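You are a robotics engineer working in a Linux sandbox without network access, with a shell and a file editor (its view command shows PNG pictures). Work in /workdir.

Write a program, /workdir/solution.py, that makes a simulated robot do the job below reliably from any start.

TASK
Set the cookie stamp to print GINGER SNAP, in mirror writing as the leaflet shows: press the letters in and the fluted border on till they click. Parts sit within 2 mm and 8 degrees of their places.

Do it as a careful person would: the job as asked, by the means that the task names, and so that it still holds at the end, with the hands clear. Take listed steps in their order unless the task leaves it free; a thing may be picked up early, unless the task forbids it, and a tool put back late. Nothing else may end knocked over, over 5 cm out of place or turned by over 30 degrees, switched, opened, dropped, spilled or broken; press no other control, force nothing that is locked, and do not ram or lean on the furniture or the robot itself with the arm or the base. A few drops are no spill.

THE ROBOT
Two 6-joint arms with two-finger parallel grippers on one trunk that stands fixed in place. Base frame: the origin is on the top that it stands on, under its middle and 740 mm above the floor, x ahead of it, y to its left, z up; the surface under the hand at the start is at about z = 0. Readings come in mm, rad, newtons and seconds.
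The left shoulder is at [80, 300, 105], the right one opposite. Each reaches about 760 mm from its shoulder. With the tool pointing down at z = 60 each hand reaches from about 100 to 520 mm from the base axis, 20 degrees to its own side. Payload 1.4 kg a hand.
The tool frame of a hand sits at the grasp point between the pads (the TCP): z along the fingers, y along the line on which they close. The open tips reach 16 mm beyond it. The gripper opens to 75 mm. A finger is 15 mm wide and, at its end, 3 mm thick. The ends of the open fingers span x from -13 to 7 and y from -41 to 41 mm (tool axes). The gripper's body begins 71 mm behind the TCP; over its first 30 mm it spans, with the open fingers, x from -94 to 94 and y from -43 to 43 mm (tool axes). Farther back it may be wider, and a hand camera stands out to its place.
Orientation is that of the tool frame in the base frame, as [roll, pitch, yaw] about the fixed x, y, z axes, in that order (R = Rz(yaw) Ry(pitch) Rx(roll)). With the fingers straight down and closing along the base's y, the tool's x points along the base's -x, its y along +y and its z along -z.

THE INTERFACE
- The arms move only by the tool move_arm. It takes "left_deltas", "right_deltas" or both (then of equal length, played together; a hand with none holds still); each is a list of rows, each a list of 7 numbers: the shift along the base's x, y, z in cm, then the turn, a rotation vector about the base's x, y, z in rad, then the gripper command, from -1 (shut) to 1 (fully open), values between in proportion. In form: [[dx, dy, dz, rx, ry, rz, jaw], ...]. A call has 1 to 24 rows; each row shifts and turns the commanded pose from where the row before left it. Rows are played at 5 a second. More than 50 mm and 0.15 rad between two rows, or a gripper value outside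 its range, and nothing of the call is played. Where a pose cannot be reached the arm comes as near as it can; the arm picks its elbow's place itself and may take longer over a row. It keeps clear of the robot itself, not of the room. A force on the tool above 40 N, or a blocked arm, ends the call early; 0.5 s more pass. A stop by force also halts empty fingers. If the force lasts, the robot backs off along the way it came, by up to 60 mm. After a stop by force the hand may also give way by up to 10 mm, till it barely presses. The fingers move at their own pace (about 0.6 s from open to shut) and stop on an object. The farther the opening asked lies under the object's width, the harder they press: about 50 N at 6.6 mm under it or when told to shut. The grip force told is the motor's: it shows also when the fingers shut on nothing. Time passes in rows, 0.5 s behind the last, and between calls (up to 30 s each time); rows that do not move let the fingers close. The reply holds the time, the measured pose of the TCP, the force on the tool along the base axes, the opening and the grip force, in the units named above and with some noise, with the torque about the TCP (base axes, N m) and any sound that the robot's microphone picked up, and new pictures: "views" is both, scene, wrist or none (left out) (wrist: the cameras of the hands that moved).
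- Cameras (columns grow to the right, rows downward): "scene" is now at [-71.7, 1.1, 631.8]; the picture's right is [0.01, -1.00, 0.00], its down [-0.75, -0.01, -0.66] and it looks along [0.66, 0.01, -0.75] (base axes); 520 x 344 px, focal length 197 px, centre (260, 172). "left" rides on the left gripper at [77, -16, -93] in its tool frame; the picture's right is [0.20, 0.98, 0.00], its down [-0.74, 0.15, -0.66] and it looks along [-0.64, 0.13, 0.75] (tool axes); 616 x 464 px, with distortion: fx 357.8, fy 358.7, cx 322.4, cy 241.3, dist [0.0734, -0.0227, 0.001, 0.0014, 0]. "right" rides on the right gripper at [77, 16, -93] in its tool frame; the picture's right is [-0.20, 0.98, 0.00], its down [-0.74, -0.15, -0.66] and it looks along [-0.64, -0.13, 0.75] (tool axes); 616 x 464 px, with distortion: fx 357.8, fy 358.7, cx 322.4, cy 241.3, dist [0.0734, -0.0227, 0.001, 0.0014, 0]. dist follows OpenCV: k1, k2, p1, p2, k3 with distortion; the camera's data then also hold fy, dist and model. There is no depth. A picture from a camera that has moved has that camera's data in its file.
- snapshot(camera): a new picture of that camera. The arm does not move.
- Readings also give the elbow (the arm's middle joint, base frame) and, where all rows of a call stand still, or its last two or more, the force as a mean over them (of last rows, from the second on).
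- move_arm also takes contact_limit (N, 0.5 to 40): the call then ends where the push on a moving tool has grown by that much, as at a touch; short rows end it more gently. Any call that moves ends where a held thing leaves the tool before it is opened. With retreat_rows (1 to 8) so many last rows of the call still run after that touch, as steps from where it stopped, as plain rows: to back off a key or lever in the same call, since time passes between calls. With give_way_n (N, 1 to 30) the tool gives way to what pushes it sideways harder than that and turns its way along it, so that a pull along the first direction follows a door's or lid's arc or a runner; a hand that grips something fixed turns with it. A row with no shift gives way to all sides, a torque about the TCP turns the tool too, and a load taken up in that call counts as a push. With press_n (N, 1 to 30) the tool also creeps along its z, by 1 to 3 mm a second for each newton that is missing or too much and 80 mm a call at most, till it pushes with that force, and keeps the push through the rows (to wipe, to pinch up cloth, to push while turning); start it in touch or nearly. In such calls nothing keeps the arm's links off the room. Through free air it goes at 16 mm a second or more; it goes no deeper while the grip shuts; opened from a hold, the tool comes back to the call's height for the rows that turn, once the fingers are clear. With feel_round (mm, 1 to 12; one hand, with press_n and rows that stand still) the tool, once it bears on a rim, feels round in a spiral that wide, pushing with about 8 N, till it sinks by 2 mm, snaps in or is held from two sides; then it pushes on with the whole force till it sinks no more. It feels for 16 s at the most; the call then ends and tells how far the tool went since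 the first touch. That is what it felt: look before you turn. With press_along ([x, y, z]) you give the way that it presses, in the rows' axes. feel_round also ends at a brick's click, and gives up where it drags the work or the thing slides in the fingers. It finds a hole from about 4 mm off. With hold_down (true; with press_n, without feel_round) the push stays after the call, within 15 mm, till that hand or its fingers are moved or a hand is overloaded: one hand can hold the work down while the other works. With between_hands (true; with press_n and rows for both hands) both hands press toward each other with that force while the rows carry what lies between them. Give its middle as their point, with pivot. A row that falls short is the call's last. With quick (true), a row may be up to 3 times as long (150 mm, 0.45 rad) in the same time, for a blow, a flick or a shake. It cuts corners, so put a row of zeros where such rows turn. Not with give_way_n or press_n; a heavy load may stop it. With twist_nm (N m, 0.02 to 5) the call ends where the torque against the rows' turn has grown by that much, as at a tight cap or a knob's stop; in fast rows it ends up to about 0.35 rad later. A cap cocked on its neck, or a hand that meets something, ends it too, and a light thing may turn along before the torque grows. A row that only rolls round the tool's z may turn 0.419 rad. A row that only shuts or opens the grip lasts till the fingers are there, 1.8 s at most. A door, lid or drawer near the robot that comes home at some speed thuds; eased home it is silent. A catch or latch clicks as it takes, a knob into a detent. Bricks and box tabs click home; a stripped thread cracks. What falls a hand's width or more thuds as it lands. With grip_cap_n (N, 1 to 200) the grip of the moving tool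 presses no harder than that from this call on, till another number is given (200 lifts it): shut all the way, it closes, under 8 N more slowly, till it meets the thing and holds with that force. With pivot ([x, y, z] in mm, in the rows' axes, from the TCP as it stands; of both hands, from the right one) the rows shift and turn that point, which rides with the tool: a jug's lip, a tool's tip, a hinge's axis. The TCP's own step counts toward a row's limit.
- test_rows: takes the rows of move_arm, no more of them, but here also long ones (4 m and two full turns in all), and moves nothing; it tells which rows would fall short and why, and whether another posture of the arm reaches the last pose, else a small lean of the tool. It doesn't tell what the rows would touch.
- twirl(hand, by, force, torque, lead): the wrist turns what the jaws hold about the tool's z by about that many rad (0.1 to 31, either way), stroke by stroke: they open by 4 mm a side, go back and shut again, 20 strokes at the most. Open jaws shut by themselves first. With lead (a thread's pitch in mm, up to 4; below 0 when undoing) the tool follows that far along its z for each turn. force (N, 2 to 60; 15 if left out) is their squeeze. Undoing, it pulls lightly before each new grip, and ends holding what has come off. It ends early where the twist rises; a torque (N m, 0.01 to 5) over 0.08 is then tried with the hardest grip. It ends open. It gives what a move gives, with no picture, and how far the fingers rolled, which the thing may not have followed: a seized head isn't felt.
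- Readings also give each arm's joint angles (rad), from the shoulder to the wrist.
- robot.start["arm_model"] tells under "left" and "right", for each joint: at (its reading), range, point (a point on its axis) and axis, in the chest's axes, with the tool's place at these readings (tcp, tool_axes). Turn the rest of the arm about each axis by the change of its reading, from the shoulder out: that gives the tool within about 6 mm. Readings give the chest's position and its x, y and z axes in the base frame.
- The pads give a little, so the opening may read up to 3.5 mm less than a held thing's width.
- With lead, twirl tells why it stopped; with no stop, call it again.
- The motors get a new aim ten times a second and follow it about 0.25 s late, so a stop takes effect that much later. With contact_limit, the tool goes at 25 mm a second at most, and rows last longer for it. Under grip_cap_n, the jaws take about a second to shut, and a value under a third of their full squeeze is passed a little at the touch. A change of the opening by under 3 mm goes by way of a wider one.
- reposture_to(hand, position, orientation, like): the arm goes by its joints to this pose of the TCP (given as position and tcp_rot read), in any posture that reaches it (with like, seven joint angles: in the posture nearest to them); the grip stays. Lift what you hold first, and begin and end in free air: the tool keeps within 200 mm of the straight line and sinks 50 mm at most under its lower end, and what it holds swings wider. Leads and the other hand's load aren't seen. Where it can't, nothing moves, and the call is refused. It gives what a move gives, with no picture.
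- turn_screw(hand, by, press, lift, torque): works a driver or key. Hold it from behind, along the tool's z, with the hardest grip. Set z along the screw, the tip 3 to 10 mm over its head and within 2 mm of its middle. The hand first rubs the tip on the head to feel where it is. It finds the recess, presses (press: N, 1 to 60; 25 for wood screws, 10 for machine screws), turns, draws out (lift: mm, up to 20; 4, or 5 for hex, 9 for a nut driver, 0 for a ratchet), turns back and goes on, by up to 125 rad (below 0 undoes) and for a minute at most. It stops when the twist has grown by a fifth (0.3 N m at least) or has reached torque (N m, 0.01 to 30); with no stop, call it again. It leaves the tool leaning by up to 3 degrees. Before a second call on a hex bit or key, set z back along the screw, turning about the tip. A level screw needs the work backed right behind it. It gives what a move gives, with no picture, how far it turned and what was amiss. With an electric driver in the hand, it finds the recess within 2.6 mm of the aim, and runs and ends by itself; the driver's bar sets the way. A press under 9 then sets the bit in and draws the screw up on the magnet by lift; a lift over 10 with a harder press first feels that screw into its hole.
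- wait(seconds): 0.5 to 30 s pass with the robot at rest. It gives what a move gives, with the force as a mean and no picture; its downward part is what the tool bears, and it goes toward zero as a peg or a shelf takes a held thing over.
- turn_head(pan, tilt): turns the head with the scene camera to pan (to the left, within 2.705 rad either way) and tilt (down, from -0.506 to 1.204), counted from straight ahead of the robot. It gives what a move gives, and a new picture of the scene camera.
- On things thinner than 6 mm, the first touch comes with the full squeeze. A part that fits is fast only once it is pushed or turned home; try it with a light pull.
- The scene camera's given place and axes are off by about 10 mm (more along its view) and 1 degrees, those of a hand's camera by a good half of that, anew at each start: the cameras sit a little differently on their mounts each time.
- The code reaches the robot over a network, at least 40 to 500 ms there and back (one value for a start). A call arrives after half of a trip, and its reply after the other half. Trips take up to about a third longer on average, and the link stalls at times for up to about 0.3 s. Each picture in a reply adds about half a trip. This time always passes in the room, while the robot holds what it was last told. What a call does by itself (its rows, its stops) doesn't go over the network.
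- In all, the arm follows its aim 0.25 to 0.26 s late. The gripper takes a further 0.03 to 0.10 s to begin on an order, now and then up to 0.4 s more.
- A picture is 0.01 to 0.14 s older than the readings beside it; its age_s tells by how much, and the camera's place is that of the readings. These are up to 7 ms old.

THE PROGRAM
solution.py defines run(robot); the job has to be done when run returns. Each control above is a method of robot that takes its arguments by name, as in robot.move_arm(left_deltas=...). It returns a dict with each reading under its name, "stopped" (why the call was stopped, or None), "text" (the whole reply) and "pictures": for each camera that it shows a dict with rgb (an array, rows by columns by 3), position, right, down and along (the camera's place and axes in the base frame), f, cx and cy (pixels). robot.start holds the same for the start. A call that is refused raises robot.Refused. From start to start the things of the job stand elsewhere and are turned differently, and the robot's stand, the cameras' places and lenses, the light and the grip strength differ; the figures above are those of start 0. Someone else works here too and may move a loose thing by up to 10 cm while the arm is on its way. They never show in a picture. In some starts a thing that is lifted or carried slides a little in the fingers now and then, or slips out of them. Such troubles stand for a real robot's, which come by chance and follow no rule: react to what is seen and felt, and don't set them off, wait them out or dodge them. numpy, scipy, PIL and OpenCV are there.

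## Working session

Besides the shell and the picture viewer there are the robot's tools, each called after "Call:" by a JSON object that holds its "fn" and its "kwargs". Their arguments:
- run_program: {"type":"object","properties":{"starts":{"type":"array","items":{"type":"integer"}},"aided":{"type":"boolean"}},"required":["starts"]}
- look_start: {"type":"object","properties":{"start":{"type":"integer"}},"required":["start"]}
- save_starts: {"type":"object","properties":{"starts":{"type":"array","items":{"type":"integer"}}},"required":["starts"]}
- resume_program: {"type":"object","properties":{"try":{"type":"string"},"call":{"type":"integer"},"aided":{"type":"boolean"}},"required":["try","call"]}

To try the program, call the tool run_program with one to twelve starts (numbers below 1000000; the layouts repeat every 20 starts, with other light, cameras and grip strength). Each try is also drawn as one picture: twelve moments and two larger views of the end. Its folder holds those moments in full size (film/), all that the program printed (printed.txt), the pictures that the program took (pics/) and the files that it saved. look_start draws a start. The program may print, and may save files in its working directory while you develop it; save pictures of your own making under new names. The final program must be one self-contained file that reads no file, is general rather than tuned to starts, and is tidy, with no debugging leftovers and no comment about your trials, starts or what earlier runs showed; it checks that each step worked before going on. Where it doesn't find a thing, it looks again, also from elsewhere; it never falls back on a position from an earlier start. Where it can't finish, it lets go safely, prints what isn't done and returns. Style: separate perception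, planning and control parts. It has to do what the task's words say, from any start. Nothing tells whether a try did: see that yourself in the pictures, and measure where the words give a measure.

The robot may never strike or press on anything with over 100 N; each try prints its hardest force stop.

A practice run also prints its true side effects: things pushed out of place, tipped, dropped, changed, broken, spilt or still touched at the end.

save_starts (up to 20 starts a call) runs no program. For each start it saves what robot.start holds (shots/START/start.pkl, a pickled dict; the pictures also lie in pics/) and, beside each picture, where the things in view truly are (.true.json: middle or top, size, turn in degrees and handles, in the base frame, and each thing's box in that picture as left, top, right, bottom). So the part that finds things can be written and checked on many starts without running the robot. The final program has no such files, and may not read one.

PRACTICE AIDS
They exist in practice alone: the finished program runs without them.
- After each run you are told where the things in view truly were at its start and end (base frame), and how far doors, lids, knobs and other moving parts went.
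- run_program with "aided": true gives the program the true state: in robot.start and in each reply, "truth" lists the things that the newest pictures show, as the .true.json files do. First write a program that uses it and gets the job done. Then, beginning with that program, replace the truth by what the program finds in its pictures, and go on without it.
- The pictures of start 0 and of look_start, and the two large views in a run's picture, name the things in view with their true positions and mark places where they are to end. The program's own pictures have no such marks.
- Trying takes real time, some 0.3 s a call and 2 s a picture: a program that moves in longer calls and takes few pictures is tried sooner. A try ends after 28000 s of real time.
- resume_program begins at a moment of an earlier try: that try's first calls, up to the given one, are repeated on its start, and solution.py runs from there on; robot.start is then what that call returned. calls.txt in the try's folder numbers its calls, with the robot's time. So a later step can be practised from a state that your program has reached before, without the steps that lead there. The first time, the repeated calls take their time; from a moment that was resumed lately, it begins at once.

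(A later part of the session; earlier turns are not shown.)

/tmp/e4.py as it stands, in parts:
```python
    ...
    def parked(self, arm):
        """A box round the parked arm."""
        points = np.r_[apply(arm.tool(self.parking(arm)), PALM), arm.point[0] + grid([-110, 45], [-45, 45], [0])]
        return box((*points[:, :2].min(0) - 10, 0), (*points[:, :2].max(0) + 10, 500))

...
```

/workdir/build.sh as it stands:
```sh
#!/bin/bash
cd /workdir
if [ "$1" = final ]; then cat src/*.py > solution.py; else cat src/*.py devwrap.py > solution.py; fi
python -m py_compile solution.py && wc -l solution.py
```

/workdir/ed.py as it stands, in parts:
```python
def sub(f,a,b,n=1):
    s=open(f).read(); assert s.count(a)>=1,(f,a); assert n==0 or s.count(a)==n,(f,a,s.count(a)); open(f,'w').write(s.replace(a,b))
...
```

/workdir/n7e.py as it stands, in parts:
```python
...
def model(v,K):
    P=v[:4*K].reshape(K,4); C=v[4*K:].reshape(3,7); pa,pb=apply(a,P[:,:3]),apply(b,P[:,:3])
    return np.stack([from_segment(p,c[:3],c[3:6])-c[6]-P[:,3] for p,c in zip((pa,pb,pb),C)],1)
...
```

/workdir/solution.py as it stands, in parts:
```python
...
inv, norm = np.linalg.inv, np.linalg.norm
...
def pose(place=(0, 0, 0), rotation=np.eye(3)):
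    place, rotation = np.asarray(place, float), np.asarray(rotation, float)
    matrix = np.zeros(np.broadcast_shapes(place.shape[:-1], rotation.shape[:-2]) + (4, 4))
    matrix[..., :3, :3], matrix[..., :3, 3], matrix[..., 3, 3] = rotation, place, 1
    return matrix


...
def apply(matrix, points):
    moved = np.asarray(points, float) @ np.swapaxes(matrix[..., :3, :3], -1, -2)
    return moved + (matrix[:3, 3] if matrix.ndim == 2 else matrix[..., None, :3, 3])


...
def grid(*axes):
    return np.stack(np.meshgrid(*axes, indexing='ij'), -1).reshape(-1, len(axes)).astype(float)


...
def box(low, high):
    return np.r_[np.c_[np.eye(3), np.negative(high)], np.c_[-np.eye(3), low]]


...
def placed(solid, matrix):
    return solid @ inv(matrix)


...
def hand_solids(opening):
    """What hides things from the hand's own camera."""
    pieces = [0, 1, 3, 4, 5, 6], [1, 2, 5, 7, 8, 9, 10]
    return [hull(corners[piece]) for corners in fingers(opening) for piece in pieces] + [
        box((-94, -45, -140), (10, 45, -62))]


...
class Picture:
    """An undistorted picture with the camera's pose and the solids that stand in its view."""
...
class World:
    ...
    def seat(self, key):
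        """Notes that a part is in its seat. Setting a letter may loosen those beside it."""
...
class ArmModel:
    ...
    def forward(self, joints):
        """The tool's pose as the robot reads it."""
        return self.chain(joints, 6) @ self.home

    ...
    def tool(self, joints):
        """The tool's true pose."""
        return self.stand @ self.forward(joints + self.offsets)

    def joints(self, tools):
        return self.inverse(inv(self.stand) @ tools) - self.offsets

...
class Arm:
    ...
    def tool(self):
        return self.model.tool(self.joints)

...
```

```bash
cd /workdir; sed -n 301,600p src/g_control.py; cat devwrap.py
```

```text
                sheet = apply(world.leaflet, LEAFLET_CELLS[200::3])
                if world.leaflet_doubt and self.go_to_view(lambda views: views.showing(sheet).mean(1) ** 3, 0, [side]):
                    self.look()
            own = np.sign(arm.model.point[0, 1]) * CELLS[:, 1] > -30
            for _ in range(7):
                if world.lacking() or not world.named(BORDER_NAME):
                    if self.go_to_view(lambda views: views.of_cells(world.interest * own), 8, [side]):
                        self.look()
        world.leaflet_doubt = min(world.leaflet_doubt, 8)

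    def locate(self, name):
        """The parts that may be the one of that name."""
        world = self.world
        for attempt in range(24):
            parts = world.named(name) or (world.named(TIPPED) if name != BORDER_NAME else [])
            if parts and (attempt > 1 or not set(parts) & set(world.doubtful())):
                return parts
            for part in world.doubtful():
                world.wonder_about(part.middle, 20, 20 if part in parts else 5)
            self.explore()
        return []

    # ---- handling ----

    def check_hold(self):
        if self.held and self.arm.width < (1.2 if self.held.name == BORDER_NAME else 8):
            self.held.pose, lost, self.held = self.arm.tool @ inv(self.grip), self.held, None
            self.world.forget(lost)
            raise Trouble('it slipped out of the fingers')

    def hover_over(self, part, grip):
        """Gets the open hand over a part as it is seen from there."""
        model, name, failures = self.arm.model, part.name, self.planner.failures

        def cost():
            return self.planner.effort(model, part.pose @ grip, self.arm.opening, self.planner.obstacles(model, part))

        planned_cost = cost()
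        for _ in range(3):
            planned = part.pose
            failures.append((model, planned @ grip))
            if self.hover(planned @ grip) is not part.seen:
                self.world.forget(part)
                raise Trouble('it is not where it was')
            failures.pop()
            if part.name != name or not cost() < planned_cost + 6:
                break
            if not moved(part.pose, planned):
                return
        raise Trouble('it lies otherwise than thought')

    def pick_up(self, pick):
        self.use(pick.arm.side)
        arm, part, grip, name = self.arm, pick.part, pick.grip, pick.part.name
        self.rise()
        arm.opening = opening_for(part)
        self.hover_over(part, grip)
        planned = part.pose
        self.planner.failures.append((arm.model, planned @ grip))
        arm.settle(raised(planned @ grip, 20), (2, 4, 2.5))
        free = arm.settle(planned @ grip, (1.5, 1.5, 2), guarded=True)
        for _ in range(2):
            self.look()
            if part.name != name or part not in self.world.parts or moved(part.pose, planned):
                raise Trouble('it has moved')
            if not free or (arm.error(part.pose @ grip) < (2, 1.8, 3)).all():
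                break
            free = arm.settle(part.pose @ grip, (1.2, 1.2, 2), guarded=True)
        if (arm.error(part.pose @ grip) > (5, 4.5, 8)).any():
            raise Trouble('the fingers do not get round it')
        arm.grip(0)
        if not (1.2 < arm.width < 6 if name == BORDER_NAME else 12 < arm.width < 23):
            arm.grip(opening_for(part))
            raise Trouble('the grip missed')
        self.planner.failures.pop()
        self.world.parts = [other for other in self.world.parts if other is not part]
        self.held, self.grip = part, squared(inv(part.pose) @ arm.tool, grip)
        self.rise()
        self.look()

    def let_go(self):
        """Opens the fingers and lifts them off. Returns the part."""
        part, self.held = self.held, None
        part.pose = self.arm.tool @ inv(self.grip)
        self.arm.grip(opening_for(part))
        self.rise()
        return part

    def put_down(self, matrix):
        arm = self.arm
        self.hover(raised(matrix @ self.grip, 10))
        if clearance(matrix[None], self.held.shape.points[:, :3], self.world.solids(), -40)[0] < 4:
            raise Trouble('the place is taken')
        if apply(matrix @ self.grip, hand_points(arm.width))[:, 2].min() < 0:
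            raise Trouble('it has slid in the fingers')
        arm.settle(raised(matrix @ self.grip, 14), (4, 4, 3))
        arm.settle(raised(matrix @ self.grip, -.5), (5, 1.5, 5), guarded=True)
        self.check_hold()
        part = self.let_go()
        self.world.parts.append(part)
        if self.look() is not part.seen:
            self.world.forget(part)

    def offset(self, seat):
        """Looks how far the held part is from a seat: sideways and, at its highest corner, above it."""
        self.look(may_slide=False)
        local = inv(self.world.stamp @ seat) @ self.held.pose
        corners = self.held.shape.corners[::2]
        return norm(local[:2, 3]), (apply(local, corners) - corners)[:, 2].max()

    def line_up(self, grip, upper, lower):
        """Brings the tool down close over its pose on the stamp, which grip() gives in the stamp's frame."""
        arm, world = self.arm, self.world
        planned = world.stamp @ grip()
        self.planner.failures.append((arm.model, planned))
        if self.hover(planned) is not world.stamp_seen:
            self.view_stamp()
            raise Trouble('the stamp is not where it was')
        if moved(world.stamp @ grip(), planned, 14, 10):
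            self.planner.failures.pop()
            raise Trouble('the stamp or the part has moved')
        for _ in range(2):
            for heights in (upper, lower):
                if not arm.lower(world.stamp @ grip(), heights):
                    raise Trouble('something is in the way')
                self.look(may_slide=False)
            goal = world.stamp @ grip()
            if arm.error(raised(goal, lower[-1]))[0] > 1.3:
                arm.lower(goal, [lower[-1] - 1.5])
            if (arm.error(raised(goal, lower[-1])) < (2.5, 6, 4)).all():
                return
            arm.move(raised(arm.tool, upper[0] + 8 - lower[-1]))
        raise Trouble('the hand does not come to rest over the stamp')

    def insert(self, seat, key):
        """Lowers the held part over its seat, feels it in and lets go."""
        arm, world = self.arm, self.world
        world.at_hand = key
        world.clicked.discard(key)
        self.line_up(lambda: seat @ self.grip, (33, 28), (23, 19, 15))
        arm.push(3, feel_round=4)
        if arm.heard != 'snap':
            entered, (aside, above) = 9.5 if key == BORDER_NAME else 7, self.offset(seat)
            if aside < 2.5 and entered < above < entered + 1.5:
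                arm.push(10)
                aside, above = self.offset(seat)
            if aside > 2.5 or above > entered:
                raise Trouble('it does not go in')
        self.planner.failures.pop()
        world.seat(key)
        self.let_go()
        self.look()

    def press(self, key, force):
        """Presses with the fingertips on a socket's letter, or on both long walls of the border."""
        if key == BORDER_NAME:
            target, opening = BORDER_SEAT @ shift(0, 0, BORDER_HEIGHT) @ spin(Z, 90), 2 * WALL_MIDDLE[0] - 2.4
        else:
            target, opening = SEATS[key] @ shift(0, 0, LETTER_HEIGHT), 0
        for _ in range(4):
            try:
                model, grip = self.planner.choose_press(self.world.stamp @ target, opening)
                self.use(model.side)
                self.rise()
                self.arm.opening = opening
                self.line_up(lambda: target @ grip, (29, 19), (12, 6))
                self.planner.failures.pop()
                self.world.at_hand = key
                self.world.loose.discard(key)
                self.arm.push(force)
                self.rise()
                return
            except Trouble:
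                self.rise()

    # ---- the steps ----

    def install(self, name, seat, key):
        """Brings a part of that name to its seat, by way of the table if need be. Tells whether it got there."""
        seats = seat @ ways_round(name)
        self.planner.failures.clear()
        for _ in range(16):
            try:
                if not self.held:
                    parts = self.locate(name)
                    if key in self.world.filled:
                        return True
                    picks = [self.planner.choose_pick(part, seats if part.name == name else ()) for part in parts]
                    if not picks or min(pick.cost for pick in picks) >= Planner.HOPELESS:
                        return False
                    self.pick_up(min(picks, key=lambda pick: pick.cost))
                fitting = seats if self.held.name == name else ()
                put = self.planner.choose_put(self.arm.model, self.held, self.grip, fitting)
                if put.seat is not None:
                    self.insert(put.seat, key)
                    return True
                self.put_down(put.pose) if put.pose is not None else self.explore()
            except Trouble:
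                self.rise()
        self.set_down()
        return False

    def set_down(self):
        """Gets rid of what the hand holds, on the table."""
        for _ in range(4):
            try:
                if self.held:
                    put = self.planner.choose_put(self.arm.model, self.held, self.grip, ())
                    self.put_down(put.pose) if put.pose is not None else self.explore()
            except Trouble:
                self.rise()

    def height(self, measure, good, views):
        """How high a part stands over its seat. A bad finding counts only if a second view bears it out."""
        heights = [measure(self.picture)]
        while True:
            found = [height for height in heights if height is not None]
            if min(found, default=np.inf) < good or len(found) == 2 or len(heights) >= (4 if found else views):
                return min(found, default=0)
            heights.append(measure(self.view_stamp()))

    def in_seat(self, key, views):
        """Checks by sight that a part is in its seat. If it stands proud it is pressed; if it is not there, that is noted."""
        world = self.world
        measure, good = (world.check_border, 6) if key == BORDER_NAME else (partial(world.check_socket, socket=key), 2)
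        for force in (14, 22, None):
            height = self.height(measure, good, views)
            if height < good:
                return True
            if height == np.inf or not force:
                world.unseat(key)
                return False
            self.press(key, force)
            self.look()

    def fasten(self, key):
        """Presses on a seated part, ever harder as long as it has not been heard to click."""
        for force in (14, 21, 28):
            self.press(key, force)
            if key in self.world.clicked:
                return

    def set_letters(self):
        for socket, seat in enumerate(SEATS):
            if socket not in self.world.filled and self.install(TEXT[socket], seat, socket):
                if self.in_seat(socket, views=1) and socket not in self.world.clicked:
                    self.fasten(socket)

    def press_home(self):
        """Looks at all that may be loose and presses it once more: a light touch can undo a click unheard."""
        for _ in range(2):
            if self.world.loose:
                self.view_stamp()
                for key in [key for key in sorted(self.world.loose, key=str) if self.in_seat(key, views=4)]:
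                    self.fasten(key)

    def undone(self):
        """What is left to do, in words."""
        world = self.world
        if not world:
            return ['the letters and the border are not set']
        unsure = [key if key == BORDER_NAME else TEXT[key]
                  for key in sorted(world.seated() - world.clicked | world.loose, key=str)]
        return ([f'the letters {" ".join(world.missing())} are not in their sockets'] * bool(world.missing())
                + ['the border is not on'] * (not world.framed)
                + [f'these are in place but may not have clicked home: {" ".join(unsure)}'] * bool(unsure))

    def work(self):
        self.prepare()
        for _ in range(4):
            try:
                self.set_letters()
                self.press_home()
                if not self.world.missing() and not self.world.framed:
                    self.install(BORDER_NAME, BORDER_SEAT, BORDER_NAME)
                    self.press_home()
            except Trouble:
                self.rise()

    def finish(self):
        """Leaves the hands empty and clear of the work."""
        if self.arm:
            self.set_down()
            self.park()


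def run(robot):
    job = Job(robot)
    for step in (job.work, job.finish):
        try:
            step()
        except (Trouble, robot.Refused) as trouble:
            print('Stopped:', trouble)
    print('Not done: ' + '; '.join(job.undone()) + '.' if job.undone() else 'The stamp is set to GINGER SNAP.')


# ---- dev wrapper ----
import time as _time, pickle as _pickle, traceback as _tb, functools as _ft, sys as _sys
np.set_printoptions(suppress=True, linewidth=220, precision=1)
_S = {'depth': 0, 'call': 0, 'clock': 0., 'truth': [], 'file': None, 'job': None, 'last': None}
def _log(*a):
    print('%4d %5.0f' % (_S['call'], _S['clock']), '  ' * _S['depth'], *a, file=_S['file'], flush=True)
def _p(m):
    return '(%.1f,%.1f,%.1f h%.0f l%.0f)' % (*m[:3, 3], heading(m), lean(m))
def _t(m):
    return '(%.1f,%.1f,%.1f tilt%.0f)' % (*apply(m, TIP * Z), tool_tilt(m))
def _f(v):
    if isinstance(v, Part): return v.name + _p(v.pose)
    if isinstance(v, Pick): return 'Pick %.1f %s %s %s' % (v.cost, v.arm and v.arm.side, _f(v.part), v.grip is not None and _t(v.part.pose @ v.grip))
    if isinstance(v, Put): return 'Put %.1f %s %s' % (v.cost, v.pose is not None and _p(v.pose), v.seat is not None and _p(v.seat))
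    if isinstance(v, Fit): return 'Fit %.2f %d %s' % (v.share, v.count, v.pose is not None and _p(v.pose))
    if isinstance(v, np.ndarray): return _p(v) if v.shape == (4, 4) else (str(v) if v.size < 9 else 'arr')
    if isinstance(v, (tuple, list)): return '[' + ' '.join(_f(x) for x in v[:8]) + ']'
    if isinstance(v, (float, np.floating)): return '%.2f' % v
    if isinstance(v, (str, int, bool, np.bool_, np.integer, type(None))): return str(v)
    return '.'
def _trace(owner, name, enter=True, args=True):
    fn = getattr(owner, name) if isinstance(owner, type) else owner[name]
    @_ft.wraps(fn)
    def wrapped(*a, **k):
        text = name + ' ' + (' '.join(s for s in map(_f, a) if s != '.') if args else '')
        if enter: _log(text)
        _S['depth'] += enter
        try: r = fn(*a, **k)
        finally: _S['depth'] -= enter
        if not enter: _log(text, '->', _f(r))
        elif _f(r) not in ('None', '.'): _log('<-', name, _f(r))
        return r
    setattr(owner, name, wrapped) if isinstance(owner, type) else owner.__setitem__(name, wrapped)
for _n in 'survey calibrate view_stamp pick_up put_down insert press line_up in_seat install finish let_go go_to_view'.split():
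    _trace(Job, _n)
for _n in 'choose_pick choose_put'.split(): _trace(Planner, _n, False, False)
_trace(World, 'check_socket', False); _trace(World, 'check_border', False); _trace(World, 'hear', False); _trace(World, 'unseat', False); _trace(Arm, 'push', False); _trace(World, 'forget', False); _trace(ArmModel, 'calibrate', False, False); _trace(Job, 'hover_over', True, False); _trace(Job, 'offset', False, False)
for _n in 'find_tipped find_table_sides'.split(): _trace(globals(), _n, False, False)
def _trouble(self, *a):
    _log('TROUBLE', *a); _S['troubles'] = _S.get('troubles', 0) + 1
Trouble.__init__ = _trouble
_settle = Arm.settle
def _settled(self, tool, *a, **k):
    c = _S['call']; r = _settle(self, tool, *a, **k); _log('settle', _t(tool), 'err', self.error(tool), 'n', _S['call'] - c, r); return r
Arm.settle = _settled
_lower = Arm.lower
def _lowered(self, tool, heights):
    r = _lower(self, tool, heights); _log('lower', heights, 'err', self.error(raised(tool, heights[-1])), r); return r
Arm.lower = _lowered
class _Cap(BaseException): pass
_CAP = 1300
def _true(name, m):
    if name == 'stamp': key, c = 'stamp block', apply(m, [0, 0, -17])
    elif name == BORDER_NAME: key, c = 'fluted', apply(m, [0, 0, 14])
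    else: key, c = 'letter ' + ('' if name == '?' else name.lower() + ' block'), apply(m, [0, 0, 13])
    ts = [t for t in _S['truth'] if key in t['name'] and 'pan' not in t['name']]
    if not ts: return ''
    d = min((c - t['centre'] for t in ts), key=norm)
    return '' if norm(d) < 15 else '!!%.0f' % norm(d)
_observe = World.observe
def _observed(self, picture, held=None):
    t = _time.process_time()
    state = dict(call=picture.call, side=picture.side, camera=picture.camera, solids=picture.solids, leaflet=self.leaflet, sides=self.sides, stamp=self.stamp, filled=set(self.filled),
                 parts=[(p.name, p.pose) for p in self.parts], framed=self.framed, held=held and (held.name, held.pose), tool=_S['job'].arm.tool, truth=_S['truth'], grip=_S['job'].grip)
    _pickle.dump(state, _S['dump']); _S['dump'].flush()
    _observe(self, picture, held)
    _log('SEE#%d' % picture.call, 'st' + _p(self.stamp) + _true('stamp', self.stamp) if self.stamp_seen is picture else 'nostamp',
         ' '.join(p.name[:2] + '(%.0f,%.0f|%.1f)' % (*p.middle[:2], p.evidence) + _true(p.name, p.pose) for p in self.parts if p.seen is picture), '| known', ''.join(p.name[0] for p in self.parts),
         '| held %s %s grip%s' % (_f(held), held.seen is picture, untwist(inv(DOWN) @ _S['job'].grip) * np.repeat([1, 57.3], 3)) if held else '', '%.1fs' % (_time.process_time() - t))
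World.observe = _observed
_placed = Arm.picture
def _placed2(self, shot):
    p = _placed(self, shot); p.call, p.side = shot.data['_call'], self.side; return p
Arm.picture = _placed2
class _Spy:
    def __init__(s, robot): s.robot, s.start, s.Refused = robot, robot.start, robot.Refused
    def __getattr__(s, name):
        def call(**k):
            if _S['call'] > _CAP: raise _Cap()
            r = getattr(s.robot, name)(**k); _S['call'] += 1; r['_call'] = _S['call']
            for d in (r.get('pictures') or {}).values(): d['_call'] = _S['call']
            _S['clock'] = r.get('clock', _S['clock'])
            if r.get('truth'): _S['truth'] = r['truth']
            _pickle.dump((name, k, {a: b for a, b in r.items() if a not in ('pictures', 'truth')}), _S['replies']); _S['replies'].flush()
            odd = [str(r[x]).split('): ')[-1][:60] for x in ('stopped', 'heard') if r.get(x)] + [x for x in r if 'out of reach' in x]
            if odd or 'press_n' in k:
                h = [x[:-7] for x in k if x.endswith('_deltas')]
                _log('**', name, odd, *[(r[x + '_position'], r[x + '_contact_force'], r[x + '_grip_width']) for x in h], k.get('press_n', ''))
            return r
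        return call
_run, _init = run, Job.__init__
def _init2(self, robot): _S['job'] = self; _init(self, robot)
Job.__init__ = _init2
def run(robot):
    _S.update(file=open('log.txt', 'w'), dump=open('looks.pkl', 'wb'), replies=open('replies.pkl', 'wb'))
    _pickle.dump({a: b for a, b in robot.start.items() if a != 'pictures'}, _S['replies'])
    try: _run(_Spy(robot))
    except (Exception, _Cap): _log(_tb.format_exc()); print(_tb.format_exc()[-900:])
    print('clicked', _S['job'].world and len(_S['job'].world.clicked), 'troubles', _S.get('troubles', 0), 'calls', _S['call'], 'clock', _S['clock'], 'cpu %.0f' % _time.process_time())
```

```bash
cd /workdir; awk 'length>120{print FILENAME":"FNR": "$0}' src/*.py; cat ed.py; df -h /workdir | tail -1; du -sh keep runs
```

```text
src/e_world.py:74:         return [np.array([plane]) for plane in ((0, -1, 0, self.sides[0] - 30), (0, 1, 0, self.sides[1] - 30), (-1, 0, 0, back))]
src/f_planning.py:32:         self.wrist, self.shoulder, self.links = apply(inv(self.home), wrist), norm(links[0, :2]), norm(links[1:], axis=1)
src/f_planning.py:51:         x, y, z = np.moveaxis(tools[..., :3, 3] + tools[..., :3, :3] @ self.wrist - [*self.point[0, :2], self.point[1, 2]], -1, 0)
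src/f_planning.py:60:         return np.stack([azimuth, rise, bend, pitch - rise + bend, aside, np.arctan2(ahead[..., 1], -ahead[..., 0])], -1)
src/f_planning.py:91:         points = apply(self.forward(joints), np.r_[grid([-94, 0], [-45, 45], [-71, -100]), [(0, 0, 15), (90, 0, -90), (70, 0, -120)]])
src/f_planning.py:195:         self.parking[arm], self.parked[arm] = arm.joints(tool), box((*points.min(0) - 10, 0), (*points.max(0) + 10, 500))
src/f_planning.py:216:                 cost += 3 * (norm(flat[:, :3, 3] - tool[:3, 3], axis=1) < 25) * (norm(flat[:, :3, :3] - tool[:3, :3], axis=(1, 2)) < .3)
src/f_planning.py:355:             path = np.vstack([np.linspace(a, b, 3 + int(np.abs(b - a).max() / .04)) for a, b in zip([start] + way, way)])
src/g_control.py:44:         return Picture(shot.data, tool @ self.model.mount, [placed(solid, tool) for solid in hand_solids(round(shot.width))])
src/g_control.py:258:         """Learns an arm's errors from views of the stamp in unlike postures. Returns those views and the stamp's pose."""
src/g_control.py:523:         """Checks by sight that a part is in its seat. If it stands proud it is pressed; if it is not there, that is noted."""
def sub(f,a,b,n=1):
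    s=open(f).read(); assert s.count(a)>=1,(f,a); assert n==0 or s.count(a)==n,(f,a,s.count(a)); open(f,'w').write(s.replace(a,b))
def between(f,a,b,new):
    s=open(f).read(); assert s.count(a)==1,(a,s.count(a)); i=s.index(a); j=s.index(b,i+len(a)) if b else len(s); open(f,'w').write(s[:i]+new+s[j:])
A,B,C,D,E,F,G=['/workdir/src/'+x+'.py' for x in 'a_geometry b_models c_pictures d_finders e_world f_planning g_control'.split()]
/dev/vda        252G  9.4G   72G  12% /
2.5G	keep
2.9G	runs
```

```bash
cd /workdir; cat > tmp/e1.py <<'EOF'
from ed import *
sub(E,"""        return [np.array([plane]) for plane in ((0, -1, 0, self.sides[0] - 30), (0, 1, 0, self.sides[1] - 30), (-1, 0, 0, back))]
""","""        planes = (0, -1, 0, self.sides[0] - 30), (0, 1, 0, self.sides[1] - 30), (-1, 0, 0, back)
        return [np.array([plane]) for plane in planes]
""")
sub(F,"""        self.wrist, self.shoulder, self.links = apply(inv(self.home), wrist), norm(links[0, :2]), norm(links[1:], axis=1)
""","""        self.wrist = apply(inv(self.home), wrist)
        self.shoulder, self.links = norm(links[0, :2]), norm(links[1:], axis=1)
""")
sub(F,"""        x, y, z = np.moveaxis(tools[..., :3, 3] + tools[..., :3, :3] @ self.wrist - [*self.point[0, :2], self.point[1, 2]], -1, 0)
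""","""        wrist = tools[..., :3, 3] + tools[..., :3, :3] @ self.wrist
        x, y, z = np.moveaxis(wrist - [*self.point[0, :2], self.point[1, 2]], -1, 0)
""")
sub(F,"""        return np.stack([azimuth, rise, bend, pitch - rise + bend, aside, np.arctan2(ahead[..., 1], -ahead[..., 0])], -1)
""","""        roll = np.arctan2(ahead[..., 1], -ahead[..., 0])
        return np.stack([azimuth, rise, bend, pitch - rise + bend, aside, roll], -1)
""")
sub(F,"""        points = apply(self.forward(joints), np.r_[grid([-94, 0], [-45, 45], [-71, -100]), [(0, 0, 15), (90, 0, -90), (70, 0, -120)]])
""","""        hand = np.r_[grid([-94, 0], [-45, 45], [-71, -100]), [(0, 0, 15), (90, 0, -90), (70, 0, -120)]]
        points = apply(self.forward(joints), hand)
""")
sub(F,"""        self.parking[arm], self.parked[arm] = arm.joints(tool), box((*points.min(0) - 10, 0), (*points.max(0) + 10, 500))
""","""        self.parking[arm] = arm.joints(tool)
        self.parked[arm] = box((*points.min(0) - 10, 0), (*points.max(0) + 10, 500))
""")
sub(F,"""                cost += 3 * (norm(flat[:, :3, 3] - tool[:3, 3], axis=1) < 25) * (norm(flat[:, :3, :3] - tool[:3, :3], axis=(1, 2)) < .3)
""","""                change = flat - tool
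                cost += 3 * (norm(change[:, :3, 3], axis=1) < 25) * (norm(change[:, :3, :3], axis=(1, 2)) < .3)
""")
sub(F,"""            path = np.vstack([np.linspace(a, b, 3 + int(np.abs(b - a).max() / .04)) for a, b in zip([start] + way, way)])
""","""            legs = zip([start] + way, way)
            path = np.vstack([np.linspace(a, b, 3 + int(np.abs(b - a).max() / .04)) for a, b in legs])
""")
sub(G,"""        return Picture(shot.data, tool @ self.model.mount, [placed(solid, tool) for solid in hand_solids(round(shot.width))])
""","""        hand = [placed(solid, tool) for solid in hand_solids(round(shot.width))]
        return Picture(shot.data, tool @ self.model.mount, hand)
""")
sub(G,'''"""Learns an arm's errors from views of the stamp in unlike postures. Returns those views and the stamp's pose."""''',
'''"""Learns an arm's errors from views of the stamp in unlike postures. Returns the views and the stamp."""''')
sub(G,'''"""Checks by sight that a part is in its seat. If it stands proud it is pressed; if it is not there, that is noted."""''',
'''"""Checks by sight that a part is in its seat. One that stands proud is pressed, one that is gone is noted."""''')
EOF
PYTHONPATH=. python tmp/e1.py; awk 'length>120{print FILENAME":"FNR}' src/*.py; ./build.sh; python -m pyflakes solution.py 2>/dev/null | head; ls runs keep | head -60
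```

```text
2227 solution.py
keep:
016_start12
016_start15
016_start16
016_start17
016_start3
016_start5
017_start10
017_start11
017_start13
017_start14
017_start16
017_start18
017_start19
017_start2
017_start4
017_start6
017_start7
017_start9
019_start100
019_start101
019_start103
019_start105
019_start107
019_start108
019_start111
019_start112
019_start113
019_start115
019_start117
019_start127
024_start102
024_start109
024_start110
024_start111
024_start114
024_start118
024_start123
024_start127
024_start128
024_start135
024_start136
024_start147
tr7.pkl

runs:
002_start1
003_start1
004_start1
006_start1
006_start14
006_start8
007_start14
008_start14
009_start14
010_start14
011_start14
012_start14
013_start0
013_start1
```

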